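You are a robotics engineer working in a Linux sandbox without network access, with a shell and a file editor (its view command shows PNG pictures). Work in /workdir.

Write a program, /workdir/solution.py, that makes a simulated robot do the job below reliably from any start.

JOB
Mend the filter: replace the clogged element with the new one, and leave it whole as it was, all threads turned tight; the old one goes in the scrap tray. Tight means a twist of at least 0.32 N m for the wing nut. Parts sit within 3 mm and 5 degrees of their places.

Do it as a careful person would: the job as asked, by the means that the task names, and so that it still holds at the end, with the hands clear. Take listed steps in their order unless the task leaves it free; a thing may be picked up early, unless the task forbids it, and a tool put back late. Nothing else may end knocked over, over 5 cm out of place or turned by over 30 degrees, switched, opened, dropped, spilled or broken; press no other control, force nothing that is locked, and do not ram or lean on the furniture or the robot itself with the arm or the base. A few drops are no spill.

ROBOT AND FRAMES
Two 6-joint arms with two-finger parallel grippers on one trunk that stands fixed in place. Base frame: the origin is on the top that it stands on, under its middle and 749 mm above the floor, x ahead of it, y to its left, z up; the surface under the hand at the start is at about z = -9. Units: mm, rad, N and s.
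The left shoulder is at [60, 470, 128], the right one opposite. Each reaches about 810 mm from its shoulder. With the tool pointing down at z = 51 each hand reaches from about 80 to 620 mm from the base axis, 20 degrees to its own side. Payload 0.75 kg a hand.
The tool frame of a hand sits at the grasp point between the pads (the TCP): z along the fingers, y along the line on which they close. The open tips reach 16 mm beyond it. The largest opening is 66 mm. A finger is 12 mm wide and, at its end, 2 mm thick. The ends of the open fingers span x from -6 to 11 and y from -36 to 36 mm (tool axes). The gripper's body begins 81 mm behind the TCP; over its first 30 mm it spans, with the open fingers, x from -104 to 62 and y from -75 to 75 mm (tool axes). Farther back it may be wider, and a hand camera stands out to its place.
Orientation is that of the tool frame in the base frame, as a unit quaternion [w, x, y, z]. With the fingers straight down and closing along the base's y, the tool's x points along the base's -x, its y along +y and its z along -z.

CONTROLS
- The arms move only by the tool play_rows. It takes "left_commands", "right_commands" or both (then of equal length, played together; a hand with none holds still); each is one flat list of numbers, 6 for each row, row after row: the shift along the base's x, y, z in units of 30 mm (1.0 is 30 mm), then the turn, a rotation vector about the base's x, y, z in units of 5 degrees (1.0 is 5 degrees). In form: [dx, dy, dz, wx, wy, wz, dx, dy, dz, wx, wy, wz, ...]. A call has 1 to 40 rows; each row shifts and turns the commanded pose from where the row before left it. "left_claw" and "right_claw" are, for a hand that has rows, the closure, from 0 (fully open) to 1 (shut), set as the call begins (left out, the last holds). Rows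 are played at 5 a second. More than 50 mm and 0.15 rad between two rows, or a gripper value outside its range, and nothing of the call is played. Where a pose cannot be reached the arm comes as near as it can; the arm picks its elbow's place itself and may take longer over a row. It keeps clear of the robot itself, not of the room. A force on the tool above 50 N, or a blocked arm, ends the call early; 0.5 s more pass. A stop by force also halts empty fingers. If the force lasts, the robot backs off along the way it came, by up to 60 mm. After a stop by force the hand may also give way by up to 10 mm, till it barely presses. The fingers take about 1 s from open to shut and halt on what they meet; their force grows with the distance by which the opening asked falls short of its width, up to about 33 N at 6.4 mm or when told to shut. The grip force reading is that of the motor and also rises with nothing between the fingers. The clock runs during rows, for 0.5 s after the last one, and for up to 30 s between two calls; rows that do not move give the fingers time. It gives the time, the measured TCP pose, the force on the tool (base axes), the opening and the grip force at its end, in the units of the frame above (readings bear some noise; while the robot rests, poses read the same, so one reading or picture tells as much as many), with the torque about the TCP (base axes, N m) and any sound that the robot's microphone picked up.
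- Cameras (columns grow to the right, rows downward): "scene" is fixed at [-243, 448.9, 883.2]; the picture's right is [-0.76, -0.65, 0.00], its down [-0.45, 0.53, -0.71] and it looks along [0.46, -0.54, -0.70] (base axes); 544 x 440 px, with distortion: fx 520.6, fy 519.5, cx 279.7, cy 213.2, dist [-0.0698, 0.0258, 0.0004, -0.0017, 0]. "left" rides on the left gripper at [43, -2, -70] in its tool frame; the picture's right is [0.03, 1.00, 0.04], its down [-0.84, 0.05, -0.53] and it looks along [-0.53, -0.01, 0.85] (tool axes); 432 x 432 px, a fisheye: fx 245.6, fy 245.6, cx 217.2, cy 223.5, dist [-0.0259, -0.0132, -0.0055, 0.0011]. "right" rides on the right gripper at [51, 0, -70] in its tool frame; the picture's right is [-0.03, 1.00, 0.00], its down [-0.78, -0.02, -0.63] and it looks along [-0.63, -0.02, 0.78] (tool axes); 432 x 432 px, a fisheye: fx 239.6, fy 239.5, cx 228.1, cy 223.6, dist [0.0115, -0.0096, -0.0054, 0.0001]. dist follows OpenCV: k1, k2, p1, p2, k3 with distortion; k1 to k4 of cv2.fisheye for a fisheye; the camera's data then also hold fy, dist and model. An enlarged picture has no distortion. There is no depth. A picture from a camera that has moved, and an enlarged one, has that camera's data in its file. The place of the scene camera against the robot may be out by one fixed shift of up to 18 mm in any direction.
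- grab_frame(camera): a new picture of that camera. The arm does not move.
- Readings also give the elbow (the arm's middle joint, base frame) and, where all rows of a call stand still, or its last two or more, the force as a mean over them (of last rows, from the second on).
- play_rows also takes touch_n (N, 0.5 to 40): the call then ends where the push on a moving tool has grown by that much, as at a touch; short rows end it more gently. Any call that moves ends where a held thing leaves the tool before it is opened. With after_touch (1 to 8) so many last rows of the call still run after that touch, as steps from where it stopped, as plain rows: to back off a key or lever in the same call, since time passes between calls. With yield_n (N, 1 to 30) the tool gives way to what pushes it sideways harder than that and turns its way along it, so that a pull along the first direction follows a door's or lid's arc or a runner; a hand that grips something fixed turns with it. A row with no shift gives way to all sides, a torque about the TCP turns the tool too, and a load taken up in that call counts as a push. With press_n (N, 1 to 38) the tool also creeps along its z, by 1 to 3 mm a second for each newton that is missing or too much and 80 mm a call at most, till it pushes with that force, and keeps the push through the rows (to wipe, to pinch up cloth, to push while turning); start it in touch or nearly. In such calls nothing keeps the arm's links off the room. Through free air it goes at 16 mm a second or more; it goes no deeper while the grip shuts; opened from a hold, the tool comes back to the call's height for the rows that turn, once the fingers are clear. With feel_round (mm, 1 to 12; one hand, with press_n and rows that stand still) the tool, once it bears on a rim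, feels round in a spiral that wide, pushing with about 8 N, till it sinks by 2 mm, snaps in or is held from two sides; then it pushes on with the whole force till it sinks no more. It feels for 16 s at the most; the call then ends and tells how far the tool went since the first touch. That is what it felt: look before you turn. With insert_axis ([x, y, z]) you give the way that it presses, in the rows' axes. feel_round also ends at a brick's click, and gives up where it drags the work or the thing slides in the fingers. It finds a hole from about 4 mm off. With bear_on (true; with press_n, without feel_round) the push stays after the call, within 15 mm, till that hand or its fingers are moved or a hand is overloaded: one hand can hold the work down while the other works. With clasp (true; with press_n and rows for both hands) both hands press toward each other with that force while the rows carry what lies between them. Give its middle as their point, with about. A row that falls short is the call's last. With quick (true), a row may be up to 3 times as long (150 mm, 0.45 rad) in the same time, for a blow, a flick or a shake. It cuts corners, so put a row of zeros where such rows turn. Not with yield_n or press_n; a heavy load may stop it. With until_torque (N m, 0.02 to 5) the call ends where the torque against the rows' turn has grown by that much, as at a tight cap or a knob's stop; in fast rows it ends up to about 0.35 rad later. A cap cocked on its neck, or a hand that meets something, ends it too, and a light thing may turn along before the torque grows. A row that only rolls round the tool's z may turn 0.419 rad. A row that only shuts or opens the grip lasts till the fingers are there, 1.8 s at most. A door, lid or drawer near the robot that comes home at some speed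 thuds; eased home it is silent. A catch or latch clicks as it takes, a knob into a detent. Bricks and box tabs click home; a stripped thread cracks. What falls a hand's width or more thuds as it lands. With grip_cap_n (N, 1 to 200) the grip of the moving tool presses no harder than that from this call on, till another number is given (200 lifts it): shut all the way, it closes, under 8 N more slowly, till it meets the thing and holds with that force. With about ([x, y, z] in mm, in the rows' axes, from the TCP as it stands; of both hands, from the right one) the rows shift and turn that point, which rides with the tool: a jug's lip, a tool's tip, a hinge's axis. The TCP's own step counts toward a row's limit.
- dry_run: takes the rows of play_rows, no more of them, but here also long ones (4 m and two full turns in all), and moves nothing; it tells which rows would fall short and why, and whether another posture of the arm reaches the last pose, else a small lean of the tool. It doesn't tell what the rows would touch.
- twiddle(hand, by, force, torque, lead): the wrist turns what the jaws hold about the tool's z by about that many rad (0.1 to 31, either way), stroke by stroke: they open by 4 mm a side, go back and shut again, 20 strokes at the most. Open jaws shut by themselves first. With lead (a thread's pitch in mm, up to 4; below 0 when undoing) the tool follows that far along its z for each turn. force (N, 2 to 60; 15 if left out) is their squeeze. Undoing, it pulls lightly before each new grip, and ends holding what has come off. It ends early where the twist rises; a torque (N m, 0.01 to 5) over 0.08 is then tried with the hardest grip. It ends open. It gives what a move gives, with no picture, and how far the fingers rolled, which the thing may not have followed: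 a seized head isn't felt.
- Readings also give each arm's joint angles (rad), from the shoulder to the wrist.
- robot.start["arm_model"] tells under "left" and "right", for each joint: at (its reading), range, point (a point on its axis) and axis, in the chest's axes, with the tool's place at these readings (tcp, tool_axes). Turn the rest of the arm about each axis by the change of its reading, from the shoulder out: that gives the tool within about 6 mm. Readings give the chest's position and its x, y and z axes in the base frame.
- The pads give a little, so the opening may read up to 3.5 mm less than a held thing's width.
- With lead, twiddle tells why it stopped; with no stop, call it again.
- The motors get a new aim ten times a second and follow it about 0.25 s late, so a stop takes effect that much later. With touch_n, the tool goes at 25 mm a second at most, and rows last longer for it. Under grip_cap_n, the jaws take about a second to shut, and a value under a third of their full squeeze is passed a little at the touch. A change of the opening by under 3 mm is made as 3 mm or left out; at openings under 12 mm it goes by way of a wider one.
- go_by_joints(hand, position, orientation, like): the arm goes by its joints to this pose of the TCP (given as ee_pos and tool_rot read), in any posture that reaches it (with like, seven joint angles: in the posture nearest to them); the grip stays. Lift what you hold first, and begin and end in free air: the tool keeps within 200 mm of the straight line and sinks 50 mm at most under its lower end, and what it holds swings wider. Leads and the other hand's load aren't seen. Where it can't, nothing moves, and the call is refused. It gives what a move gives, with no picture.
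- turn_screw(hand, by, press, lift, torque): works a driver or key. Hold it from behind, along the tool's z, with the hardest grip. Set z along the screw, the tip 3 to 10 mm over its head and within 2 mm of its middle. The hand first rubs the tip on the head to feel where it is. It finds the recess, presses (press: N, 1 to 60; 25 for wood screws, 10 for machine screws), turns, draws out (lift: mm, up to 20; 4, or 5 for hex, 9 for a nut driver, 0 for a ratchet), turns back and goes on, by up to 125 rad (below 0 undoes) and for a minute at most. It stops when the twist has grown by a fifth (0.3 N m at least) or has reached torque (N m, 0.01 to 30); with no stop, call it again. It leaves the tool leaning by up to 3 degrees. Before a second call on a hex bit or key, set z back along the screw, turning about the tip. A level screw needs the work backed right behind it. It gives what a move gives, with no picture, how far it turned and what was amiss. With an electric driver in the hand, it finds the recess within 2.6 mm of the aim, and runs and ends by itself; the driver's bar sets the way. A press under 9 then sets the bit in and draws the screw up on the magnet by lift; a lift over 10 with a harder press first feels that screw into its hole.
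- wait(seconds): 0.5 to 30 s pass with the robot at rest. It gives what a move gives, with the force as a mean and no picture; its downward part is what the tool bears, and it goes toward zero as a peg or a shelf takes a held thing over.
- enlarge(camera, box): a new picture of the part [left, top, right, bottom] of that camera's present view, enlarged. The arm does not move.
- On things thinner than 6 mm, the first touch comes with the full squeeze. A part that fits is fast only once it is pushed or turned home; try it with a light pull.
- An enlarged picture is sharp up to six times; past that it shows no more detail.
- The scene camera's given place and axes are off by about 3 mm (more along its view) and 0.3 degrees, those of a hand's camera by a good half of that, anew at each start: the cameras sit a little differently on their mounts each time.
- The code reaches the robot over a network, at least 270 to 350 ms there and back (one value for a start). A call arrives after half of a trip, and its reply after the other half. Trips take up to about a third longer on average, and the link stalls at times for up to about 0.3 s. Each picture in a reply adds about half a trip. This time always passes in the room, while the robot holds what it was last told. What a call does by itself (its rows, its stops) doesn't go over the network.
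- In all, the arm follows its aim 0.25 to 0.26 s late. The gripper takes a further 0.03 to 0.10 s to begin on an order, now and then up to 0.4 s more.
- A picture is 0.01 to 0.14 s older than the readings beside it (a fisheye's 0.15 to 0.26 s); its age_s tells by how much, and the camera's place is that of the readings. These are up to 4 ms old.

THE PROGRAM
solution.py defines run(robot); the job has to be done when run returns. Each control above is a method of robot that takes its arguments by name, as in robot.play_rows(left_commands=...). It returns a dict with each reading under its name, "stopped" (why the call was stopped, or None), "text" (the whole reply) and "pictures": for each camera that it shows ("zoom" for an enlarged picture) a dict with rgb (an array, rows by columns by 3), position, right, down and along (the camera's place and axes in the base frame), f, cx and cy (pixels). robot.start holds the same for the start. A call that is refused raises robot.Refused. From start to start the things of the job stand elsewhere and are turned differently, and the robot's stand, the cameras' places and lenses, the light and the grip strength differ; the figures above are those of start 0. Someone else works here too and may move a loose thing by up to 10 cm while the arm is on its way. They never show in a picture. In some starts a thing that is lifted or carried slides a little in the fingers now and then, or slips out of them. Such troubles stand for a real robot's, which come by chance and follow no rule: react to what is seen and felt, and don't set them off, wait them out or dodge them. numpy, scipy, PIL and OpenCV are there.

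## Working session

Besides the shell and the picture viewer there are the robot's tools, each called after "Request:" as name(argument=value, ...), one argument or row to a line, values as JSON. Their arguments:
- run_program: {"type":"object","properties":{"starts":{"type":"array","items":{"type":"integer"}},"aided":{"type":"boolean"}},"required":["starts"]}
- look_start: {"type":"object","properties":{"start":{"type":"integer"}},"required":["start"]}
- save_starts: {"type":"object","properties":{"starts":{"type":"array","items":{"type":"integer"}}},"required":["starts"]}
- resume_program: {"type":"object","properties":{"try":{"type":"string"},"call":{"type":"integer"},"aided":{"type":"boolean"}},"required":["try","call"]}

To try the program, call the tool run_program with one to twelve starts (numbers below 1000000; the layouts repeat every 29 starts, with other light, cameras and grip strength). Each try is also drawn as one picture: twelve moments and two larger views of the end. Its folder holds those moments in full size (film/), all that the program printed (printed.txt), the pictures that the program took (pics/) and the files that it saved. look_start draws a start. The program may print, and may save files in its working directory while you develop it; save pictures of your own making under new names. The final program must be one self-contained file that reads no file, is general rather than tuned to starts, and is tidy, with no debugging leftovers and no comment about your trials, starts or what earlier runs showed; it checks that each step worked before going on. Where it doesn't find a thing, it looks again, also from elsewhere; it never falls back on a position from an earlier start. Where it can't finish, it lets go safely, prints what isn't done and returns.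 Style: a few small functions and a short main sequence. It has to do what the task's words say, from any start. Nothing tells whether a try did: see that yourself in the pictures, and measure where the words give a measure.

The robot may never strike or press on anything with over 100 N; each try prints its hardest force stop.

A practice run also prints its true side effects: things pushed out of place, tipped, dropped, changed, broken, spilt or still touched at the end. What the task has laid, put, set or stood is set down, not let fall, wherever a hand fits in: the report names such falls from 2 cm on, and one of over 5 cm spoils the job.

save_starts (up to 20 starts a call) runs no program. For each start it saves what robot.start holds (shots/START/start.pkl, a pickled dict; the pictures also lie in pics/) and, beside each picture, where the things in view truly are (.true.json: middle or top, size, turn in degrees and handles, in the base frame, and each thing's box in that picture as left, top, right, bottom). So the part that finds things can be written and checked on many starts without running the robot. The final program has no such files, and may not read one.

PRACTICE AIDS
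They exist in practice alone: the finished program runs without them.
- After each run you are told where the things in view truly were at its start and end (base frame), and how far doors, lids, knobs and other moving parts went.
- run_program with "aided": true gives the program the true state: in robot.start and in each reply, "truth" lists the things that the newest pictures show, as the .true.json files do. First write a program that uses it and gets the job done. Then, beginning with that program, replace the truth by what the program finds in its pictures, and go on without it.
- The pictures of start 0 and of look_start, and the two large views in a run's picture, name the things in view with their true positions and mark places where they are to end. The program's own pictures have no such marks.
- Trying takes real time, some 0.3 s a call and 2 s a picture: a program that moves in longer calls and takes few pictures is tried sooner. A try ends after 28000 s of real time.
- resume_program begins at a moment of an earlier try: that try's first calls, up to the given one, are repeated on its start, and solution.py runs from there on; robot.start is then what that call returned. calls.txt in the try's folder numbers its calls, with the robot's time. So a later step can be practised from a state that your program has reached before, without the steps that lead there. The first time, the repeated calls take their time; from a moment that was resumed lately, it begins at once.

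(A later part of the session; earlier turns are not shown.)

```bash
cd /workdir; cat mk.sh fin.sh; cat src/a_*.py src/b_*.py src/c_*.py
```

```text
cd /workdir; cat src/*.py dev/dbg.py > solution.py; python3 -B -c "import solution"
cd /workdir; cat src/*.py | grep -v '# DEBUG$' | python3 -c "
import sys,re;open('solution.py','w').write(re.sub(r'\n{4,}','\n\n\n',sys.stdin.read()))"; python3 -B -c "import solution"
"""Replaces the clogged element of the diesel filter.

Things are found by fitting their outlines to the pictures of the hand cameras, and both arms are first
calibrated on the filter itself. The main sequence is STEPS, at the end. Lengths are in mm, angles in rad.
"""
import contextlib
import itertools
from functools import partial

import cv2
import numpy as np
from scipy import ndimage
from scipy.optimize import least_squares
from scipy.spatial import ConvexHull
from scipy.spatial.transform import Rotation

X, Y, Z = np.eye(3)


class Trouble(Exception):
    """A step did not work."""


class Halted(Trouble):
    """A move did not get through."""


# ---------------------------------------------------------------- poses

def rot(vector):
    return Rotation.from_rotvec(vector).as_matrix()


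def rotvec(matrix):
    return Rotation.from_matrix(matrix).as_rotvec()


def pose(place=(0, 0, 0), axes=np.eye(3)):
    result = np.eye(4)
    result[:3, :3], result[:3, 3] = axes, place
    return result


def axes_pose(place, axes):
    """The pose with the given, slightly rounded, x, y and z axes."""
    return pose(place, Rotation.from_matrix(np.transpose(axes)).as_matrix())


def turn(vector):
    return pose(axes=rot(vector))


def step_pose(step):
    return pose(step[:3], rot(step[3:6]))


def step_of(change):
    return np.r_[change[:3, 3], rotvec(change[:3, :3])]


def raised(frame, height):
    return pose(Z * height) @ frame


def heading(vector):
    return np.arctan2(vector[1], vector[0])


def level(frame):
    return pose(frame[:3, 3], rot(Z * heading(frame[:, 0])))


def apply(frame, points):
    return np.asarray(points) @ frame[:3, :3].T + frame[:3, 3]


def norm(vectors):
    return np.linalg.norm(vectors, axis=-1)


def across(points, point):
    """Level distances."""
    return norm((points - point)[..., :2])


def unit(vectors):
    return vectors / np.maximum(norm(vectors), 1e-9)[..., None]


def wrap(angle, period=2 * np.pi):
    return (angle + period / 2) % period - period / 2


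inv = np.linalg.inv


# ---------------------------------------------------------------- pictures

class View:
    """A picture with its lens and the pose of its camera."""

    def __init__(self, picture, gains=1.0):
        self.lens = picture
        self.image = cv2.GaussianBlur(np.asarray(picture["rgb"], np.float32), (0, 0), 0.7) * np.float32(gains)
        self.camera = axes_pose(picture["position"], [picture[k] for k in ("right", "down", "along")])

    def project(self, points):
        lens, local = self.lens, apply(inv(self.camera), points)
        flat = local[..., :2] / np.maximum(local[..., 2:], 1e-3)
        radius = np.maximum(norm(flat), 1e-9)[..., None]
        if lens.get("model") == "fisheye":
            angle = np.arctan(radius)
            flat = flat / radius * angle * np.polyval([*lens["dist"][::-1], 1], np.minimum(angle, 1.1) ** 2)
        elif "dist" in lens:
            flat = flat * np.polyval([lens["dist"][1], lens["dist"][0], 1], np.minimum(radius, 1) ** 2)
        return flat * [lens["f"], lens.get("fy", lens["f"])] + [lens["cx"], lens["cy"]]

    def sample(self, pixels):
        """The colours at these pixels; NaN outside the picture."""
        at = [pixels[..., 1], pixels[..., 0]]
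        return np.stack([ndimage.map_coordinates(self.image[..., c], at, order=1, cval=np.nan) for c in range(3)], -1)

    def tinge(self, points, tint):
        """How strongly the picture has this tint at these points, whatever its brightness; 0 outside it."""
        colours = self.sample(self.project(points))
        return np.nan_to_num(colours @ tint / (colours.mean(-1) + 20))


def edge_offsets(view, pixels, normals, tints, reach):
    """For each pixel: how far along its normal the likeliest edge lies, and how clear that is (0 to 1)."""
    steps = np.arange(-2 * reach - 2, 2 * reach + 2.1, 0.5)
    line = pixels[:, None] + steps[:, None] * normals[:, None]
    beside = (normals[:, ::-1] * [1, -1])[:, None]
    colours = np.mean([view.sample(line + k * beside) for k in (-1.5, 0, 1.5)], 0)
    fall = np.nan_to_num(colours[:, :-4] - colours[:, 4:])
    signal = np.where(tints.any(1)[:, None], np.einsum("nkc,nc->nk", fall, tints), norm(fall) / 2)
    before, middle, after = signal[:, :-2], signal[:, 1:-1], signal[:, 2:]
    peaks = (middle > before) & (middle >= after) & (middle > 2)
    places = steps[3:-3] + 0.25 * (after - before) / np.maximum(2 * middle - before - after, 1e-6) * peaks
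    best = np.argmax(peaks * np.sqrt(np.abs(middle)) * np.exp(-0.5 * (places / reach) ** 2), 1)
    best = np.arange(len(best)), best
    return places[best], peaks[best] * np.clip((middle[best] - 2) / 5, 0, 1)


def fit(view, outline, guess, slack, reach=4.0):
    """Slides an outline from its guessed pose onto the edges of the picture.

    slack: how far the guess may be off along and about its own axes; reach: how far to seek edges.
    Returns the pose and the share of the outline that shows there.
    """
    frame, stiffness = guess, np.diag(1 / np.square(slack))
    for stage in range(9):
        points, tangents, tints = outline(apply(inv(frame), view.camera[:3, 3]))
        pixels = view.project(apply(frame, points))
        normals = unit(view.project(apply(frame, points + 0.1 * tangents)) - pixels)[:, ::-1] * [-1, 1]
        slopes = np.transpose([((view.project(apply(frame @ step_pose(step), points)) - pixels) * normals).sum(1)
                               for step in np.eye(6) * 1e-4]) / 1e-4
        width = max(1.5, reach * np.median(norm(slopes[:, :3])) * 0.65 ** stage)
        offsets, clear = edge_offsets(view, pixels, normals, tints, width)
        step = np.zeros(6)
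        for _ in range(5):
            weights = clear / (1 + ((offsets - slopes @ step) / (0.7 * width)) ** 2) ** 2 / (0.5 * width) ** 2
            pull = slopes.T @ (weights * offsets) - stiffness @ step_of(inv(guess) @ frame)
            step = np.linalg.solve(slopes.T * weights @ slopes + stiffness, pull)
        frame = frame @ step_pose(step)
    view.dbg = pixels, normals, offsets, clear, slopes @ step  # DEBUG
    return frame, np.mean(clear * (np.abs(offsets - slopes @ step) < 1.2))


def scores(view, outline, frames, gap=3.0):
    """How well (-1 to 1) the colours on both sides of the outline suit each of these neighbouring poses."""
    edge = outline(apply(inv(frames[len(frames) // 2]), view.camera[:3, 3]))
    points, tangents, tints = edge[:, ::1 + edge.shape[1] // 90]
    outward = gap * np.cross(tangents, Z)
    inner, outer = (view.sample(view.project(side @ frames[:, :3, :3].transpose(0, 2, 1) + frames[:, None, :3, 3]))
                    for side in (points - outward, points + outward))
    contrast = np.nan_to_num(((inner - outer) * tints).sum(-1))
    return np.mean(contrast / (np.abs(contrast) + 8), 1)


def likeliest(view, outline, frames, count, apart, gap=3.0):
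    """So many of the poses that score best, no two of them close together."""
    if count and len(frames):
        marks = scores(view, outline, frames, gap)
        for _ in range(min(count, len(frames))):
            best = frames[marks.argmax()]
            marks[norm((frames - best)[:, :3, 3]) < apart] = -1
            yield best


def clearest(fits):
    return max(fits, key=lambda result: result[1])


def grid(reach, spacing):
    """Level offsets within a circle."""
    line = np.arange(-(reach // spacing), reach // spacing + 1) * spacing
    offsets = np.array(list(itertools.product(line, line, [0.0])))
    return offsets[norm(offsets) <= reach]


def shifted(frame, offsets):
    frames = np.tile(frame, (len(offsets), 1, 1))
    frames[:, :3, 3] += offsets
    return frames


# ---------------------------------------------------------------- outlines
# An outline maps the place of the eye to edge points, their tangents (the thing lies on their left)
# and tints: the mix of red, green and blue in which the thing exceeds what lies beside it.

ANY, BRIGHT, DARK, BROWN = (0, 0, 0), (0.2, 0.2, 0.2), (-0.3, -0.3, -0.3), (0.8, -0.15, -0.65)
NOT_GREEN, BLUE, BRASS, AMBER = (0.5, -1, 0.5), (-0.3, -0.7, 1), (0.7, 0.1, -0.6), (0.9, -0.3, -0.5)
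CREAM = (1, -0.2, -0.4)


def edges(starts, ends, tint):
    return np.array([(starts + ends) / 2, unit(ends - starts), np.broadcast_to(tint, starts.shape)])


def path(corners, tint, spacing=3.0):
    sides = [np.linspace(a, b, 2 + int(norm(np.subtract(b, a)) / spacing)) for a, b in zip(corners, corners[1:])]
    return np.hstack([edges(side[:-1], side[1:], tint) for side in sides])


def circle(radius, height, tint, count=72, centre=(0, 0)):
    angles = np.linspace(0, 2 * np.pi, count + 1)
    points = np.c_[radius * np.cos(angles), radius * np.sin(angles), 0 * angles] + [*centre, height]
    return edges(points[:-1], points[1:], tint)


def hull(frame, radius, *heights, count=12):
    """Points round an upright cylinder."""
    return apply(frame, np.vstack([circle(radius, height, ANY, count)[0] for height in heights]))


def facing(rim, eye):
    """Which of the walls under a level rim the eye sees."""
    return ((eye - rim[0]) * np.cross(rim[1], Z)).sum(1) > 0


def silhouette(rim, depth, eye):
    """The outline of an upright prism: its top rim, or its foot where the wall shows."""
    rim[0, facing(rim, eye), 2] -= depth
    return rim


def unhidden(outline, eye, radius, top):
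    """The part of an outline that a cylinder round the z axis does not hide."""
    points, sight = outline[0], eye - outline[0]
    nearest = -(points * sight)[:, :2].sum(1) / np.maximum(norm(sight[:, :2]) ** 2, 1e-9)
    nearest = np.clip(nearest, 0, np.maximum((top - points[:, 2]) / sight[:, 2], 0))
    return outline[:, norm((points + sight * nearest[:, None])[:, :2]) > radius]


def base_outline(eye, hidden=(31, 134)):
    """The plate, its bolts and the seat, at nominal size; the origin is on the table under the stud."""
    plate = path([(75, 55, 5), (-75, 55, 5), (-75, -55, 5), (75, -55, 5), (75, 55, 5)], NOT_GREEN)
    hexagon = [(6.24 * np.cos(a), 6.24 * np.sin(a), 12.1) for a in np.arange(7) * np.pi / 3]
    tops = [path(np.add(hexagon, (x, y, 0)), BRIGHT, 4) for x in (-63.1, 63.1) for y in (-43.1, 43.1)]
    return unhidden(np.hstack([silhouette(plate, 3.4, eye), circle(34.3, 35.7, BRIGHT, 36), *tops]), eye, *hidden)


def filter_outline(eye):
    return np.hstack([base_outline(eye), silhouette(circle(29, 128.9, BLUE, 120), 8.9, eye)])


def scaled(outline, scale):
    return lambda eye: outline(eye / scale) * np.array([scale, 1, 1])[:, None, None]


def fingers_outline(width):
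    finger = np.add([(12.2, 10.46, -4.1), (8.3, 1.5, 15.75), (8.3, -0.05, 15.75), (-1.5, -0.16, 15.5),
                     (-17.85, 4.42, -29.1)], Y * width / 2)
    both = np.hstack([path(finger, DARK, 1), path(finger[::-1] * [1, -1, 1], DARK, 1)])
    return lambda eye: both


def cover_rim(eye):
    return silhouette(circle(29, 8.9, BLUE, 120), 8.9, eye)


def cover_outline(eye):
    """The hole's mouth, high on the dome, tells an upright cover from an overturned one."""
    return np.hstack([cover_rim(eye), circle(5.1, 13, DARK, 120)])


WING = np.array([(7.7, 14.4), (12.15, 23.45), (13.95, 24.2), (19.5, 24.45), (21.2, 21.7), (21.8, 15.4)])


def wing_outline(eye, way):
    side, half_turn = np.insert(WING, 1, -1.85, 1), np.array([way, way, 1])
    seen = np.flatnonzero(((eye * half_turn - side[1:]) * np.cross(np.diff(side, axis=0), Y)).sum(1) > 0)
    side = side[seen.min(initial=2):seen.max(initial=2) + 2]
    return path(np.vstack([side, side[::-1] * [1, -1, 1]]) * half_turn, BROWN, 1.5)


def nut_outline(eye):
    foot = near_half(circle(9.4, 0, BROWN, 36), eye)
    return np.hstack([circle(7.1, 13.4, BRASS, 36), circle(4.35, 13.4, np.negative(BRASS), 24),
                      foot[:, np.abs(foot[0, :, 1]) > 3], wing_outline(eye, 1), wing_outline(eye, -1)])


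def flanks(eye, low, high, tint, radius):
    """The two upright edges of a cylinder."""
    bearing, half = np.arctan2(eye[1], eye[0]), np.arccos(min(radius / max(norm(eye[:2]), 1), 0.99))
    left, right = (rot(Z * (bearing + angle)) @ X * radius for angle in (-half, half))
    return np.hstack([path([left + Z * high, left + Z * low], tint), path([right + Z * low, right + Z * high], tint)])


def near_half(rim, eye):
    return rim[:, facing(rim, eye)]


def ring_outline(eye):
    return np.hstack([silhouette(circle(29, 25.3, AMBER, 120), 25.3, eye), flanks(eye, 2, 23, AMBER, 29),
                      near_half(circle(25.3, 25.3, np.negative(AMBER)), eye)])


def element_outline(eye, rim, pleats):
    top = circle(29, 56.7, rim, 90)
    top[2, facing(top, eye)] = BRIGHT
    return np.hstack([top, circle(26.25, 57.8, pleats, 48), circle(11, 57.8, np.negative(pleats), 30),
                      circle(5.15, 54.7, DARK, 16), near_half(circle(29, 1.3, ANY, 90), eye),
                      flanks(eye, 8, 46, ANY, 28.5)])


def old_outline(eye):
    return element_outline(eye, ANY, DARK)


def new_outline(eye):
    return element_outline(eye, BRIGHT, BRASS)


def cover_underside(eye):
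    return np.hstack([silhouette(circle(29, 14, BLUE, 120), 8.9, eye), circle(5.1, 12.5, DARK, 60),
                      circle(7.1, 14.5, DARK, 60)])


def side_outline(eye, pieces, tint):
    """The outline of convex pieces, each given by its corners."""
    def shadow(points):
        local = (points - eye) @ rot(unit(np.cross(Z, eye)) * np.arccos(unit(eye)[2]))
        return local / local[:, 2:]

    hulls = [ConvexHull(shadow(piece)[:, :2]) for piece in pieces]
    edge = np.hstack([path(piece[[*h.vertices, h.vertices[0]]], tint, 2) for piece, h in zip(pieces, hulls)])
    return edge[:, np.all([(shadow(edge[0]) @ h.equations.T).max(1) > -1e-6 for h in hulls], 0)]


def nut_side(eye):
    wing = np.array([(x, y, z) for x, z in [(6.2, 11), *WING[1:], (12.4, 4.8), (8, 4.2)] for y in (-1.8, 1.8)])
    hub = np.vstack([hull(pose(), 9.3, 0, count=24), hull(pose(), 7, 13.2, count=24)])
    return side_outline(eye, [hub, wing, wing * [-1, 1, 1]], BROWN)


def cover_side(eye):
    return side_outline(eye, [hull(pose(), 28.9, 0, 9.4, count=48)], BLUE)


def ring_side(eye):
    return side_outline(eye, [hull(pose(), 28.9, 0, 25.4, count=48)], AMBER)


def element_side(eye, tint=AMBER):
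    """The stripe tells the top from the foot."""
    stripe = np.hstack([circle(28.3, 43, DARK, 120), circle(28.3, 45.3, BRIGHT, 120)])
    return np.hstack([side_outline(eye, [hull(pose(), 28.8, 0.3, 57.5, count=48)], tint), near_half(stripe, eye)])


def new_side(eye):
    return element_side(eye, CREAM)


def lying(outline, pivot, height=29.0, angle=np.pi / 2, spin=0.0):
    """A side outline for the thing toppled toward -x, with this point of its axis so high over the origin."""
    body = pose(Z * height, rot(-Y * angle)) @ pose(-Z * pivot, rot(Z * spin))

    def turned(eye):
        points, tangents, tints = outline(apply(inv(body), eye))
        return np.array([apply(body, points), tangents @ body[:3, :3].T, tints])
    return turned
```

```bash
cd /workdir; cat src/d_*.py src/e_*.py
```

```text
# ---------------------------------------------------------------- arms

DOWN = np.diag([-1.0, 1.0, -1.0])
TIP = 16.0
LINK_WEIGHTS = 7.8, 7.4, 6.9  # N: upper arm, forearm and hand
SAG = np.array([0, 3.6, 0, 2.2, 0, 0, 0]) / 1000  # how far each joint gives under 1 N m
FRICTION = np.array([5.2, 9, 0, 6.5, 0.7, 1, 4.5]) / 1000  # how far each joint trails its aim
HAND_BOXES = np.array([[(-104, -75, -230), (70, 75, -81)], [(-25, -55, -81), (20, 55, TIP)],
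                       [(30, -25, -100), (70, 25, -55)]])
MAST = np.vstack([hull(pose(), 52, 15, 45), hull(pose(), 27, *range(70, 700, 30))])
TRUNK = np.vstack([MAST, *(hull(pose((60, y, 0)), 115, 20, 50, 80, count=30) for y in (-470, 470))])


def clearance(tool, points):
    """How far the hand keeps off these points; below 0 if they lie inside it."""
    local = apply(inv(tool), points)[:, None]
    outside = np.maximum(HAND_BOXES[:, 0] - local, local - HAND_BOXES[:, 1])
    return np.min(norm(np.maximum(outside, 0)) + np.minimum(outside.max(-1), 0))


class Arm:
    """One arm, driven in true poses: it corrects for its joints' offsets, sag and friction."""

    def __init__(self, robot, side):
        self.robot, self.side = robot, side
        self.model = {key: np.array(value) for key, value in robot.start["arm_model"][side].items()}
        self.chest = pose(robot.start["chest position"])
        self.shoulder = apply(self.chest, self.model["point"][1])
        self.home = self.shoulder * [1, 0.75, 0] + [190, 0, 330]
        self.sense = np.sign(self.model["axis"][6] @ self.model["tool_axes"][2])
        self.errors = np.zeros(14)
        self.part = None
        self.bias = np.zeros(7)
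        self.note(robot.start)
        self.aim = self.joints
        self.hold_still()
        first = View(robot.start["pictures"][side])
        self.mount = inv(self.tool) @ first.camera
        fingers = np.vstack([grid(5, 0.5) + (12, y, -25) for y in (-50, 50)])
        grey = np.nanmedian(first.sample(first.project(apply(self.tool, fingers))), 0) + 5
        self.gains = np.clip(grey.mean() / grey, 0.8, 1.25)

    def chain(self, joints):
        """The tool's pose, and a point on each joint's axis and that axis."""
        frames = [self.chest]
        for point, axes in zip(self.model["point"], rot(self.model["axis"] * (joints - self.model["at"])[:, None])):
            frames.append(frames[-1] @ pose(point - axes @ point, axes))
        points = np.array([apply(f, p) for f, p in zip(frames, self.model["point"])])
        axes = np.array([f[:3, :3] @ a for f, a in zip(frames, self.model["axis"])])
        return frames[-1] @ axes_pose(self.model["tcp"], self.model["tool_axes"]), points, axes

    def load(self, joints):
        """The torque of the arm's own weight on each joint."""
        tool, points, axes = self.chain(joints)
        middles = points[[1, 3]].mean(0), points[[3, 5]].mean(0), apply(tool, (-10, 0, -130))
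        return sum((np.cross(middle - points, -Z * weight) * axes).sum(1) * (np.arange(7) <= last) / 1000
                   for middle, weight, last in zip(middles, LINK_WEIGHTS, (1, 3, 6)))

    def bend(self, joints):
        """By how much the joints truly stand off these readings."""
        return self.errors[:7] + self.errors[7:] * self.load(joints)

    def true_pose(self, joints):
        return self.chain(joints + self.bend(joints))[0]

    @property
    def tool(self):
        return self.true_pose(self.joints)

    def solve(self, target, joints):
        """The joint angles near the given ones that put the chain's tool at the target."""
        for _ in range(30):
            tool, points, axes = self.chain(joints)
            miss = np.r_[target[:3, 3] - tool[:3, 3], 200 * rotvec(target[:3, :3] @ tool[:3, :3].T)]
            if norm(miss) < 0.01:
                return joints
            step = np.linalg.lstsq(np.c_[np.cross(axes, tool[:3, 3] - points), 200 * axes].T, miss, rcond=1e-6)[0]
            joints = joints + step * min(1, 0.3 / np.abs(step).max())
        raise Trouble(f"the {self.side} arm does not reach {target[:3, 3].round()}")

    def note(self, reply):
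        w, x, y, z = reply[self.side + "_tool_rot"]
        read = pose(reply[self.side + "_ee_pos"], Rotation.from_quat([x, y, z, w]).as_matrix())
        self.joints = self.solve(read, np.array(reply[self.side + "_joint angles"]))
        self.width = reply[self.side + "_width"]
        self.push = reply[self.side + "_contact_force"][2]
        self.twist = reply[self.side + "_ft_torque"][2]
        self.reply = reply

    def hold_still(self):
        """Commands the present pose outright, so that the rows that follow start from a known command."""
        aim = self.joints - SAG * self.load(self.joints)
        tool = self.chain(aim)[0]
        orientation = np.roll(Rotation.from_matrix(tool[:3, :3]).as_quat(), 1)
        with contextlib.suppress(self.robot.Refused):
            self.note(self.robot.go_by_joints(hand=self.side, position=tool[:3, 3].tolist(),
                                              orientation=orientation.tolist(), like=aim.tolist()))
            self.aim = aim
        self.aim is aim or print('REFUSED')  # DEBUG

    def play(self, aims, **options):
        """Sends the motors through these joint angles, one to a row, and checks that the arm has followed."""
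        rows, goals = [], []
        for before, after in zip([self.aim, *aims], aims):
            a, b = self.chain(before)[0], self.chain(after)[0]
            row = np.r_[(b - a)[:3, 3] / 30, np.degrees(rotvec(b[:3, :3] @ a[:3, :3].T)) / 5]
            count = 1 + int(max(norm(row[:3]), norm(row[3:])) / 1.65)
            rows += [row / count] * count
            goals += list(np.linspace(before, after, count + 1)[1:])
        for first in range(0, len(rows), 40):
            commands = {self.side + "_commands": np.ravel(rows[first:first + 40]).tolist()}
            self.note(self.robot.play_rows(**commands, **options))
            self.aim = goals[first:first + 40][-1]
            reason = self.reply["stopped"]
            if reason or np.abs(self.aim - self.joints)[:6].max() > 0.09:
                self.aim = self.joints
                self.hold_still()
                raise Halted(reason or f"the {self.side} arm did not follow")

    def roll_to(self, target):
        """How far the wrist has to turn for this pose."""
        return self.sense * (wrap(self.solve(target, self.joints)[6] - self.errors[6]) - self.joints[6])

    def course(self, target, pace):
        """The joint readings along the straight way to a pose, and the share of the way at each."""
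        start, roll = self.tool, self.roll_to(target)
        shift, swing = (target - start)[:3, 3], rotvec(target[:3, :3] @ rot(-Z * roll) @ start[:3, :3].T)
        count = 1 + int(1.5 * max(norm(shift), 200 * norm(swing + roll * target[:3, 2])) / pace)
        parts, course = np.polyval([-2, 3, 0, 0], np.linspace(0, 1, count + 1)), [self.joints]
        for part in parts[1:]:
            axes = rot(part * swing) @ start[:3, :3] @ rot(Z * part * roll)
            true = self.solve(pose(start[:3, 3] + part * shift, axes), course[-1])
            course.append(true - self.bend(true - self.bend(true)))
        return np.clip(course, *self.model["range"].T), parts

    def move(self, target, pace=26.0, free=True):
        """Moves the tool to a pose, leading each joint by its friction; learns from moves in free air."""
        course, parts = self.course(target, pace)
        rates = np.diff(course, axis=0) / np.diff(parts)[:, None]
        leads = np.sign(rates) * (np.abs(rates) > 0.0012) * FRICTION
        aims = [joints + self.bias + lead - SAG * self.load(joints) for joints, lead in zip(course[1:], leads)]
        self.play(aims + aims[-1:] * 2)
        if free:
            if self.push > 18 and (self.tool - target)[2, 3] > 4:
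                raise Halted(f"the {self.side} hand came down on something")
            self.bias = np.clip(self.bias + 0.4 * (course[-1] - self.joints), -0.012, 0.012)

    def settle(self, target, within=0.5, height=1.0, pace=26.0):
        """Moves to a pose in free air and corrects till the tool is about that close to it."""
        for leeway in np.linspace(1, 2, 12):
            miss = norm((target - self.tool)[:3, 3] / [within, within, height])
            swing = norm(rotvec(target[:3, :3] @ self.tool[:3, :3].T))
            if max(miss, 50 * swing / within) < leeway:
                return
            self.move(target, pace)

    def lower(self, target, beyond=0.0):
        """Goes down to a pose or beyond it in short steps, till something bears the tool; returns the way left."""
        pushes, lead, left = [3.0], 0.0, (self.tool - target)[2, 3]
        while left > 1 - beyond and lead < 8:
            before, wanted = left, max(left - np.clip(left / 3, 2.5, 6), -beyond)
            self.move(raised(target, wanted - lead), 5, free=False)
            left = (self.tool - target)[2, 3]
            LOW.append('%.1f/%.0f/%.0f' % (left, self.push, lead))  # DEBUG
            if left < before - 1:
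                pushes.append(self.push)
            elif self.push > np.percentile(pushes, 30) + 7:
                break
            lead = max(0, lead + 0.4 * (left - wanted))
        print('    lower', *LOW[-7:]); LOW.clear()  # DEBUG
        return left

    def rise(self, height, pace=8.0):
        """Moves straight up; returns how far the tool followed."""
        before = self.tool
        self.move(raised(before, height), pace, free=False)
        return (self.tool - before)[2, 3]

    def roll(self, angle, pace=0.14):
        """Turns the wrist alone, clockwise from above; a push or pull on the tool stays."""
        aims = np.linspace(self.aim, self.aim + self.sense * angle * np.eye(7)[6], 2 + int(abs(angle) / pace))
        self.play([*aims[1:], aims[-1]])

    def claw(self, closure, squeeze=200):
        self.play([self.aim] * 3, grip_cap_n=squeeze, **{self.side + "_claw": closure})

    def hand(self, place, yaw=0.0, lean=0.0):
        """The pose with the fingers down, turned by yaw from the arm's heading and leaning outward."""
        return pose(place, rot(Z * (heading(place - self.shoulder) + yaw)) @ rot(-Y * lean) @ DOWN)

    def spare_reach(self, tool):
        """By about how much the arm takes this pose clear of the trunk, with its elbow and its wrist still bent."""
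        wrist = apply(tool, (0, 0, -200)) - self.shoulder
        forearm = rot(unit(np.cross(Z, wrist)) * np.arccos(min(norm(wrist) / 606, 1))) @ unit(wrist)
        bend = np.arccos(np.clip(forearm @ tool[:3, 2], -1, 1))
        return min(588 - norm(wrist), norm(wrist[:2]) - 130, 200 * (bend - 0.33), clearance(tool, TRUNK) - 3)

    def look(self, points=None):
        """A picture of the hand's camera, enlarged onto these points if any are given."""
        if points is None:
            view = View(self.robot.grab_frame(camera=self.side)["pictures"][self.side], self.gains)
        else:
            whole = View(self.robot.start["pictures"][self.side])
            whole.camera = self.tool @ self.mount
            pixels, size = whole.project(points), len(whole.image)
            half = np.clip(np.ptp(pixels, axis=0).max() / 2, 36, 150)
            middle = np.clip((pixels.min(0) + pixels.max(0)) / 2, half, size - half)
            box = np.r_[middle - half, middle + half].astype(int).tolist()
            view = View(self.robot.enlarge(camera=self.side, box=box)["pictures"]["zoom"], self.gains)
        view.camera = self.tool @ self.mount
        return view


# ---------------------------------------------------------------- finding the filter, calibrating on it


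def rest(arm, yaw=0.0):
    """Takes the hand up and out of the way, where it looks over the table."""
    arm.move(arm.hand(arm.home, yaw))


def measure_mount(arm):
    """Corrects the camera's place on the hand by where it shows the fingers."""
    for yaw in (0, 0.6, -0.6):
        rest(arm, yaw)
        view = arm.look(hull(arm.tool, 40, -10, TIP))
        seen, share = clearest(fit(view, fingers_outline(arm.width), arm.tool @ pose(offset), [2.5] * 3 + [0.003] * 3)
                               for offset in itertools.product((0, -4, 4), repeat=3))
        print('mount', round(share, 2), step_of(inv(arm.tool) @ seen))  # DEBUG
        if share > 0.8:
            arm.mount = inv(seen) @ view.camera
            return
    raise Trouble(f"the {arm.side} camera does not show the fingers")


def spot_filter(view, guess, reach):
    """The likeliest pose of the whole filter near a guess, as fit returns it."""
    yaws, found = np.array([pose(-120 * Z, rot(Z * yaw)) for yaw in np.arange(-20, 20) * np.pi / 40]), []
    for cover in likeliest(view, cover_rim, shifted(raised(guess, 120), grid(reach, 3.5)), 1 + reach // 80, 40):
        cover = fit(view, cover_rim, cover, [20, 20, 10, 0.01, 0.01, 0.01])[0]
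        bases = np.vstack([cover @ turn(lean) @ yaws for lean in grid(0.16, 0.025)])
        base = bases[scores(view, base_outline, bases).argmax()]
        found.append(fit(view, filter_outline, base, [20, 20, 30, 0.05, 0.05, 0.2]))
    return clearest(found)


def calibrate(arms, sightings, base):
    """Fits the arms' errors to their sightings of the filter; returns its pose, its scale and the misfit."""
    def unpack(values):
        for arm, errors in zip(arms, values[5:].reshape(2, 14)):
            arm.errors = errors
        return pose(values[:3]) @ base @ turn(Z * values[3]), 1 + values[4]

    def misfits(values):
        frame, scale = unpack(values)
        cameras = [step_of(inv(arm.true_pose(joints) @ arm.mount) @ frame @ pose(seen[:3, 3] * scale, seen[:3, :3]))
                   for arm, joints, seen in sightings]
        return np.r_[np.ravel(np.divide(cameras, [0.3] * 3 + [0.0013] * 3)), values / spread]

    joint_spread = [0.02, 0.015, 1, 0.03, 0.06, 0.06, 0.06, 1, 0.002, 1, 0.008, 0.01, 0.01, 0.01]
    spread = np.array([30, 30, 15, 0.2, 0.1] + joint_spread * 2)
    result = least_squares(misfits, np.zeros(33), x_scale=spread, loss="soft_l1", f_scale=2, max_nfev=25)
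    return *unpack(result.x), np.percentile(np.abs(result.fun), 85)


def viewpoint(arm, place, yaw=0.0, lean=0.0):
    """A pose of the hand at this place; farther back and leaning if the arm is too short, and clear of the mast."""
    outward = unit((place - arm.shoulder) * [1, 1, 0])
    for ahead in range(0, 100, 5):
        tools = (arm.hand(place + X * ahead - outward * 130 * more, yaw * (1 - 0.7 * more), lean + more)
                 for more in np.linspace(0, 0.9, 31))
        tool = next((tool for tool in tools if arm.spare_reach(tool) > 0), None)
        if tool is not None and clearance(tool, MAST) > 15:
            return tool
    raise Trouble(f"the {arm.side} arm does not reach {np.round(place)}")


VIEWPOINTS = (((-10, 0, 250), 0, 0), ((-30, 45, 225), -0.7, 0), ((-90, 0, 225), 0, 0.35),
              ((-30, -45, 225), 0.7, 0), ((5, 0, 210), 0.3, 0), ((-5, 0, 205), -0.3, 0))


def sight_filter(arm, base):
    """Looks at the filter from several sides; returns the joints and the camera's pose against it for each."""
    sightings, guess = [], base
    for offset, yaw, lean in VIEWPOINTS:
        place = base[:3, 3] + arm.hand(base[:3, 3])[:3, :3] @ DOWN @ offset
        arm.settle(viewpoint(arm, place, yaw, lean), 3, 6)
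        view = arm.look(np.vstack([hull(guess, 95, 0, 0), hull(guess, 40, 130, 130)]))
        seen, share = spot_filter(view, guess, 60)
        share > 0.55 or print('sight', arm.side, share, seen[:3, 3])  # DEBUG
        if share > 0.55:
            sightings.append((arm, arm.joints, inv(seen) @ view.camera))
            guess = pose(seen[:3, 3], base[:3, :3])
    arm.move(raised(arm.tool, 10))
    rest(arm)
    return sightings


def find_filter(robot, arms):
    """Roughly where the filter stands, from the first pictures or else from new ones."""
    def views():
        yield from (View(robot.start["pictures"][name]) for name in ("right", "left", "scene"))
        for arm, yaw in itertools.product(arms, (0, 0.5, -0.5)):
            rest(arm, yaw)
            yield arm.look()

    for view in views():
        seen, share = spot_filter(view, pose(250 * X), 330)
        if share > 0.65:
            eye = view.camera[:3, 3]
            place = eye + (seen[:3, 3] - eye) * eye[2] / (eye[2] - seen[2, 3])
            return pose(place, rot(Z * np.arctan2(seen[1, 0], seen[0, 0])))
    raise Trouble("the filter was not found")


def survey(robot):
    """Calibrates both arms; returns them, the filter's pose and its size against the nominal one."""
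    arms = [Arm(robot, side) for side in ("left", "right")]
    for arm in arms:
        measure_mount(arm)
    base = find_filter(robot, arms)
    for allowed in (2, 3, 5):
        left, right = (sight_filter(arm, base) for arm in arms)
        base, scale, misfit = calibrate(arms, left + right, base)
        print('cal', base[:3, 3], '%.2f %.2f' % (58 * scale, misfit), len(left), len(right))  # DEBUG
        if misfit < allowed and min(len(left), len(right)) >= 3:
            return arms, base, scale
    raise Trouble("the filter could not be measured")
```

```bash
cd /workdir; cat src/f_*.py src/g_*.py
```

```text
# ---------------------------------------------------------------- the things on the bench

STUD_TOP, THREAD_TOP = 147.0, 140.6

# The ways in which each part can rest, by its tilt in degrees: its outline, radius and height, the height
# at which the fingertips hold it, its width between them, and whether it is round from above.
WAYS = {
    "wing nut": {0: (nut_outline, 22, 24, 2, 18, False),
                 50: (lying(nut_side, 2, 8.6, 0.87), 26, 36, 4, 18, False),
                 102: (lying(nut_side, 14, 6.4, 1.78, np.pi / 2), 22, 19, 1, 43, False)},
    "cover": {0: (cover_outline, 29, 14, 2, 58, True), 90: (lying(cover_side, 4.7), 29, 58, 25, 58, False),
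              180: (cover_underside, 29, 14, 5, 58, True)},
    "sight ring": {0: (ring_outline, 29, 26, 5, 58, True), 90: (lying(ring_side, 13), 32, 58, 25, 58, False)},
    "old element": {0: (old_outline, 29, 58, 34, 58, True), 90: (lying(element_side, 29), 41, 58, 25, 58, False)},
    "new element": {0: (new_outline, 29, 58, 34, 58, True), 90: (lying(new_side, 29), 41, 58, 25, 58, False)},
}


class Part:
    """A loose part. Its frame is level and lies under its middle."""

    def __init__(self, name, tint, seat, scale):
        self.name, self.tint, self.scale = name, tint, scale
        self.frame, self.seat, self.held = seat, seat, None
        self.set_down, self.failed_grips = False, []
        self.lies(0)

    def lies(self, tilt):
        """Takes the part to rest at this tilt; a toppled nut also rocks toward either side."""
        outline, *sizes, self.round = WAYS[self.name][tilt]
        self.tilt, self.outline = tilt, scaled(outline, self.scale)
        self.radius, self.height, self.hold, self.span = np.multiply(sizes, self.scale)
        self.rocks = self.name == "wing nut" and tilt > 0


class Bench:
    """The arms, the filter's pose and size, and where its parts and the scrap tray were last seen."""

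    def __init__(self, arms, base, scale):
        self.arms = sorted(arms, key=lambda arm: norm(arm.shoulder - base[:3, 3]))
        self.base, self.scale, self.tray = base, scale, None
        self.stud_top = base[2, 3] + STUD_TOP * scale
        self.parts = [Part(name, tint, raised(base, height * scale), scale) for name, tint, height
                      in zip(WAYS, (BRASS, BLUE, AMBER, DARK, AMBER), (132.6, 120, 94, 36, 36))]
        self.nut, self.cover, self.ring, self.old, self.new = self.parts

    def obstacles(self, site):
        """Points on the trunk, the stud and the parts, except on what stands at the site of the work."""
        posts = [(self.base, 5, STUD_TOP * self.scale)] + [(p.frame, p.radius, p.height) for p in self.parts]
        return np.vstack([TRUNK] + [hull(frame, radius, *np.arange(top, 0, -30))
                                    for frame, radius, top in posts if norm((frame - site)[:2, 3]) > 20])

    def apart(self, points, part):
        """How far these points lie from the nearest of the other parts."""
        return np.min([across(points, other.frame[:3, 3]) for other in self.parts if other is not part], 0)

    def on_stud(self, frame):
        return norm((frame - self.base)[:2, 3]) < 25

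    def table(self, height=0.0):
        """A square grid of points over the table, 5 mm apart."""
        x, y = np.mgrid[-100:600:5, -850:850:5]
        return np.dstack([x, y, np.full(x.shape, self.base[2, 3] + height)])


def match(view, part, frames):
    """The likeliest pose of a part, at or near one of these, and the share of its outline that shows there."""
    return clearest(fit(view, part.outline, guess, [2, 2, 2, 0.1 if part.rocks else 0.01, 0.01, 0.2], 1.5)
                    for guess in likeliest(view, part.outline, frames, 4, 2.8, 1.5))


def poses_near(part, guess, reach, heights, swing):
    frames = shifted(guess, np.vstack([grid(reach, max(reach / 8, 1)) + Z * z for z in heights]))
    return frames if part.round else np.vstack([frames @ turn(Z * yaw) for yaw in np.arange(-swing, swing, 0.13)])


def sight(arm, part, guess, reach, heights=(-3, 0, 3)):
    """Looks for a part close to a guess, as match."""
    view = arm.look(hull(guess, part.radius + reach + 5, min(heights), max(heights) + part.height))
    fits = [match(view, part, frames) for frames in (guess[None], poses_near(part, guess, reach, heights, 1.6))]
    log_see(arm, part, view, guess, *clearest(fits), reach, 0)  # DEBUG
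    return clearest(fits)


def see(arm, part, reach):
    """Measures anew where a part is."""
    frame, share = sight(arm, part, part.frame, reach)
    if share < 0.5:
        raise Trouble(f"the {part.name} is not where it was expected")
    part.frame = level(frame)


def overviews(bench, arm):
    """Pictures of the table all round the arm's resting place."""
    take_turn(bench, arm)
    for yaw in np.array([0, 1, -1, 2, -2]) * -np.sign(arm.shoulder[1]):
        travel(bench, arm, arm.hand(arm.home, yaw))
        yield arm.look()


def candidates(bench, part, view):
    """The places that look most like the upright part, then like a patch of its colour, those in the open first."""
    def places(least, most):
        return shifted(pose(), table[(least < bare) & (bare < most) & (across(table, view.camera[:3, 3]) < 400)])

    table = bench.table()
    bare = ndimage.uniform_filter(bare_in(view, table) * 1.0, 35)
    patch = np.hstack([circle(share * part.span, part.height / 2, part.tint, 24) for share in (0.4, 0.65)])
    yield from likeliest(view, part.outline, places(0.1, 2), 2 * part.round, 50, 4)
    for frames in (places(0.5, 2), places(0.1, 0.5)):
        yield from likeliest(view, lambda eye: patch, frames, 3, 50, 0.37 * part.span)


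def recognise(arm, part, guess, reach):
    """Looks for a part near a guess, however it may lie; returns as match, and its tilt."""
    view, fits, marks = arm.look(hull(guess, 45 + reach, 0, 50)), [], []
    for tilt in reversed(WAYS[part.name]):
        part.lies(tilt)
        for yaw in np.arange(1 if part.round else 6) * np.pi / 3:
            frame, share = match(view, part, poses_near(part, guess @ turn(Z * yaw), reach, [0], 0.53))
            fits.append((frame, share, tilt))
            marks.append(share - 0.25 * part.rocks)  # seen aslant, an upright nut has a toppled one's silhouette
    log_way(arm, part, view, guess, fits, marks)  # DEBUG
    return fits[np.argmax(marks)]


def search(bench, part):
    """Looks over the table till the part is seen alike from two places."""
    part.lies(0)
    first = "left" if part.frame[1, 3] > 100 else "right"
    for arm in sorted(bench.arms, key=lambda arm: arm.side != first):
        for view in overviews(bench, arm):
            for guess in candidates(bench, part, view):
                frame, share, tilt = recognise(arm, part, guess, 0.8 * part.radius)
                if share > 0.62 and bench.apart(frame[:3, 3], part) > 35:
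                    arm.move(pose(arm.home + 80 * unit((view.camera - frame)[:3, 3] * [1, 1, 0]), arm.tool[:3, :3]))
                    _, again, tilt_again = recognise(arm, part, level(frame), 6)
                    if share + again > 1.3 and tilt_again == tilt:
                        part.frame = level(frame)
                        return part.lies(tilt)
    raise Trouble(f"the {part.name} was not found")


def bare_in(view, table):
    """The points of the table at which the picture shows plain green."""
    shades = ndimage.median_filter(np.log(np.nan_to_num(view.sample(view.project(table))) + 20), (3, 3, 1))
    plain = ndimage.morphological_gradient(shades, (3, 3, 1)).max(-1) < 0.2
    return plain & (ndimage.median_filter(view.tinge(table, NOT_GREEN), 7) < -0.015)


def free_spot(bench, arm, part, bearing=0.0):
    """A pose on bare table between the arms' plates, with room for the hand: upright, or leaning at a bearing."""
    table = bench.table()
    apart = bench.apart(table, part)
    away, outward = across(table, arm.shoulder), unit((table - arm.shoulder) * [1, 1, 0]) @ rot(-Z * bearing)
    nearest, farthest, overhangs = (240, 370, (30, 95, 160)) if bearing else (210, 460, (0,))
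    handy = (apart > 110) & (nearest < away) & (away < farthest) & (np.abs(table[..., 1]) < 520)
    cells = np.moveaxis([table + outward * overhang - table[0, 0] for overhang in overhangs], -1, 0)[:2] / 5
    bare = np.minimum(apart, across(table, part.frame[:3, 3])) < 50
    past_tray = across(np.linspace(bench.base[:3, 3], table, 16), bench.tray[:3, 3]).min(0) < 110
    for view in overviews(bench, arm):
        bare |= bare_in(view, table)
        clear = np.minimum(ndimage.distance_transform_edt(np.pad(bare, 1), 5)[1:-1, 1:-1], apart + 10)
        room = handy * ndimage.map_coordinates(np.minimum(clear, 120), cells, order=1).min(0)
        room -= past_tray * 0.85 * np.maximum(room - 72, 0)  # good parts are better not carried over the scrap
        if room.max() > 105:
            break
    print('room', room.max())  # DEBUG
    if room.max() < 65:
        raise Trouble(f"there is no room to lay the {part.name} down")
    return pose(table.reshape(-1, 3)[np.argmax(20 * room - across(table, bench.base[:3, 3]))])


def tray_in(bench, view):
    """The middle of the tray's floor, if the picture shows the whole tray."""
    table = bench.table(28)
    red = (view.tinge(table, NOT_GREEN) > 0.1) & (view.tinge(table, BRASS) > 0.3)
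    for border in cv2.findContours(red.astype(np.uint8), cv2.RETR_EXTERNAL, cv2.CHAIN_APPROX_NONE)[0]:
        middle, sides, _ = cv2.minAreaRect(table[border[:, 0, 1], border[:, 0, 0], :2].astype(np.float32))
        min(sides) < 50 or print('tray', np.round(middle), np.round(sides))  # DEBUG
        if 105 < min(sides) < 175 and 130 < max(sides) < 205:
            return pose([*middle, bench.base[2, 3] + 4])
    return None


def find_tray(bench):
    for arm in sorted(bench.arms, key=lambda arm: arm.side):
        for view in overviews(bench, arm):
            if (tray := tray_in(bench, view)) is not None:
                bench.tray = tray
                return tray
    raise Trouble("the scrap tray was not found")


# ---------------------------------------------------------------- picking and placing

YAWS = np.linspace(-2.4, 2.4, 25)


def crowding(tools, points):
    return max(0, 25 - min(clearance(tool, points) for tool in tools)) / 10


def aloft(bench, tool, below=0.0):
    """The pose straight above at which the fingers, and what hangs this far below them, clear the filter."""
    return raised(tool, max(0, bench.base[2, 3] + 158 * bench.scale + 12 + TIP + below - tool[2, 3]))


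def travel(bench, arm, target):
    """Goes up, across, round the mast if that is in the way, and down to a pose."""
    if norm((target - arm.tool)[:2, 3]) > 10 or norm(rotvec(target[:3, :3] @ arm.tool[:3, :3].T)) > 0.2:
        below = arm.part.hold if arm.part else 0
        start, end = aloft(bench, arm.tool, below), aloft(bench, target, below)
        if (start - arm.tool)[2, 3] > 2:
            arm.move(start, 15, free=False)
        between = [arm.true_pose(joints) for joints in arm.course(end, 50)[0]]
        if crowding(between, MAST) > crowding([start, end], MAST) + 0.3:
            detour = between[len(between) // 2]
            detour[:2, 3] = 230 * unit(unit(start[:2, 3]) + unit(end[:2, 3]))
            arm.move(detour)
        arm.move(end)
        if arm.part is None:
            arm.hold_still()
    arm.move(target, 15)


def take_turn(bench, arm):
    """Sends every other arm out of this one's way."""
    for other in bench.arms:
        if other is not arm and norm(other.tool[:3, 3] - other.home) > 20:
            travel(bench, other, other.hand(other.home))
    return arm


def grip_pose(arm, part, frame, yaw, lean=0.0):
    """Puts the middle of the fingertips on the part, or their lowest corner if it is held at its foot."""
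    tips = arm.hand(frame[:3, 3] + Z * part.hold, yaw, lean)
    return tips @ pose((-min(part.span / 12, 3.4) - 7 * lean * (part.hold < 10), 0, -TIP))


def yaws_along(arm, frame):
    """The hand's yaws at which the fingers close along the frame's y axis."""
    yaws = wrap(heading(frame[:, 0]) - heading(frame[:3, 3] - arm.shoulder) + np.array([0, np.pi]))
    return yaws[np.abs(yaws) < 2.8]


def handiest(bench, arm, part, frame, lean, yaws=YAWS, failed=()):
    """The cost and the yaw of the handiest grip on the part at this place, unlike those that have failed."""
    points, choices = bench.obstacles(frame), [(np.inf, 0.0)]
    for yaw in yaws:
        low = grip_pose(arm, part, frame, yaw, lean)
        high = aloft(bench, low, part.hold)
        if (spare := min(arm.spare_reach(low), arm.spare_reach(high))) > 0:
            strain = 0.3 * abs(yaw) + max(0, 7 - spare) / 15
            likeness = max([(grip[:3, 1] @ low[:3, 1]) ** 2 for grip in failed], default=0)
            choices.append((strain + 2 * likeness + crowding([low, (low + high) / 2, high], points), yaw))
    return min(choices)


def best_yaw(bench, arm, part, frame, lean, yaws):
    cost, yaw = handiest(bench, arm, part, frame, lean, yaws, part.failed_grips)
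    if cost > 8:
        raise Trouble(f"the {arm.side} hand does not get at the {part.name}")
    return yaw


def plan(bench, part, goal):
    """The arm and the lean that suit both the part's place and the goal."""
    choices = [(lean + sum(handiest(bench, arm, part, frame, lean)[0] for frame in (part.frame, goal)), arm, lean)
               for arm in bench.arms for lean in ([0.0] if part is bench.nut else np.arange(0, 0.9, 0.08))]
    cost, arm, lean = min(choices, key=lambda choice: choice[0])
    print('plan', part.name, arm.side, 'lean %.2f cost %.2f' % (lean, cost), part.frame[:3, 3], goal[:3, 3])  # DEBUG
    if cost > 8:
        raise Trouble(f"no hand gets at the {part.name}")
    return take_turn(bench, arm), lean


def holds(arm, part):
    return arm.part is part and -5 < arm.width - part.span < 4


def seize(arm, part):
    arm.claw(1, 8 if part.rocks else 200)
    arm.part, part.held = part, inv(arm.tool) @ part.frame
    part.held[1, 3] = 0  # the fingers centre it
    part.set_down, part.failed_grips = False, []
    if not holds(arm, part):
        raise Trouble(f"the fingers did not close on the {part.name}")


def check_hold(arm, part):
    """Measures how the part sits in the fingers, in which it may have slid; returns its pose."""
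    if not holds(arm, part):
        raise Trouble(f"the {part.name} has left the fingers")
    view = arm.look(hull(arm.tool @ part.held, part.radius + 10, -5, part.height))
    kept = match(view, part, (arm.tool @ part.held)[None])
    slid = match(view, part, arm.tool @ shifted(part.held, grid(12, 1.2)[:, [0, 2, 1]]))
    frame, share = slid if slid[1] > kept[1] + 0.05 else kept
    log_see(arm, part, view, arm.tool @ part.held, frame, share, 10, 1)  # DEBUG
    if share > 0.45:
        part.held = inv(arm.tool) @ frame
    return arm.tool @ part.held


def pick(bench, arm, part, lean, yaws=YAWS):
    """Looks at the part from close above, lowers the open fingers round it and grips it."""
    over = part.height - part.hold
    try:
        for height, reach in ((max(over + 35, 70), 14), (over + 8, 4)):
            yaw = best_yaw(bench, arm, part, part.frame, lean, yaws if part.round else yaws_along(arm, part.frame))
            travel(bench, arm, raised(grip_pose(arm, part, part.frame, yaw, lean), height))
            see(arm, part, reach)
        grip = grip_pose(arm, part, part.frame, yaw, lean)
        arm.settle(raised(grip, over + 6))
        if arm.lower(grip) > 3:
            raise Halted(f"the fingers did not get round the {part.name}")
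    except Halted:
        part.failed_grips.append(arm.tool)
        raise
    arm.settle(grip, 0.9, 0.8)
    seize(arm, part)
    show(arm, 'shut', grip)  # DEBUG


def upright_over(tool, held, goal):
    """The tool's pose, near the given one, that stands the held part upright at the goal."""
    tool = turn(np.cross((tool @ held)[:3, 2], Z)) @ tool
    return pose((goal - tool @ held)[:3, 3]) @ tool


def bring(bench, arm, part, goal, tool):
    """Carries the held part to above the goal; returns the tool's pose, near the one given, that puts it there."""
    entry, within = (bench.stud_top - goal[2, 3], 0.4) if bench.on_stud(goal) else (50, 1.5)
    travel(bench, arm, raised(upright_over(tool, part.held, goal), entry + 20))
    check_hold(arm, part)
    tool = upright_over(tool, part.held, goal)
    arm.settle(raised(tool, entry + 7), within, 3 * within)
    return tool


def slip_on(bench, arm, part, goal, tool):
    """Lowers the held part over the stud, feeling round for it if the hole misses."""
    offsets = grid(2.6, 1.1)
    for offset in offsets[np.argsort(norm(offsets))]:
        target = pose(offset) @ upright_over(tool, part.held, goal)
        if offset.any():
            arm.rise(4)
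            arm.settle(raised(target, (arm.tool - target)[2, 3]))
        arm.lower(target, 6)
        show(arm, 'slip', tool)  # DEBUG
        if check_hold(arm, part)[2, 3] < min(goal[2, 3] + 6, bench.stud_top - 3.5):
            return
    raise Trouble(f"the {part.name} does not go onto the stud")


def let_go(arm, closure=0.0):
    arm.rise(0)
    arm.claw(closure)
    arm.part = None


def place(bench, arm, part, goal, lean, yaws=YAWS):
    """Sets the held part down at the goal and checks that it stands there."""
    yaw = best_yaw(bench, arm, part, goal, lean, yaws)
    tool = bring(bench, arm, part, goal, grip_pose(arm, part, goal, yaw, lean))
    if bench.on_stud(goal):
        slip_on(bench, arm, part, goal, tool)
    elif abs(arm.lower(tool, 15)) > 12:
        raise Trouble(f"the {part.name} did not come down on the table")
    let_go(arm)
    part.frame, part.set_down = level(arm.tool @ part.held), True
    arm.rise(part.height - part.hold + 15)
    see(arm, part, 10)
```

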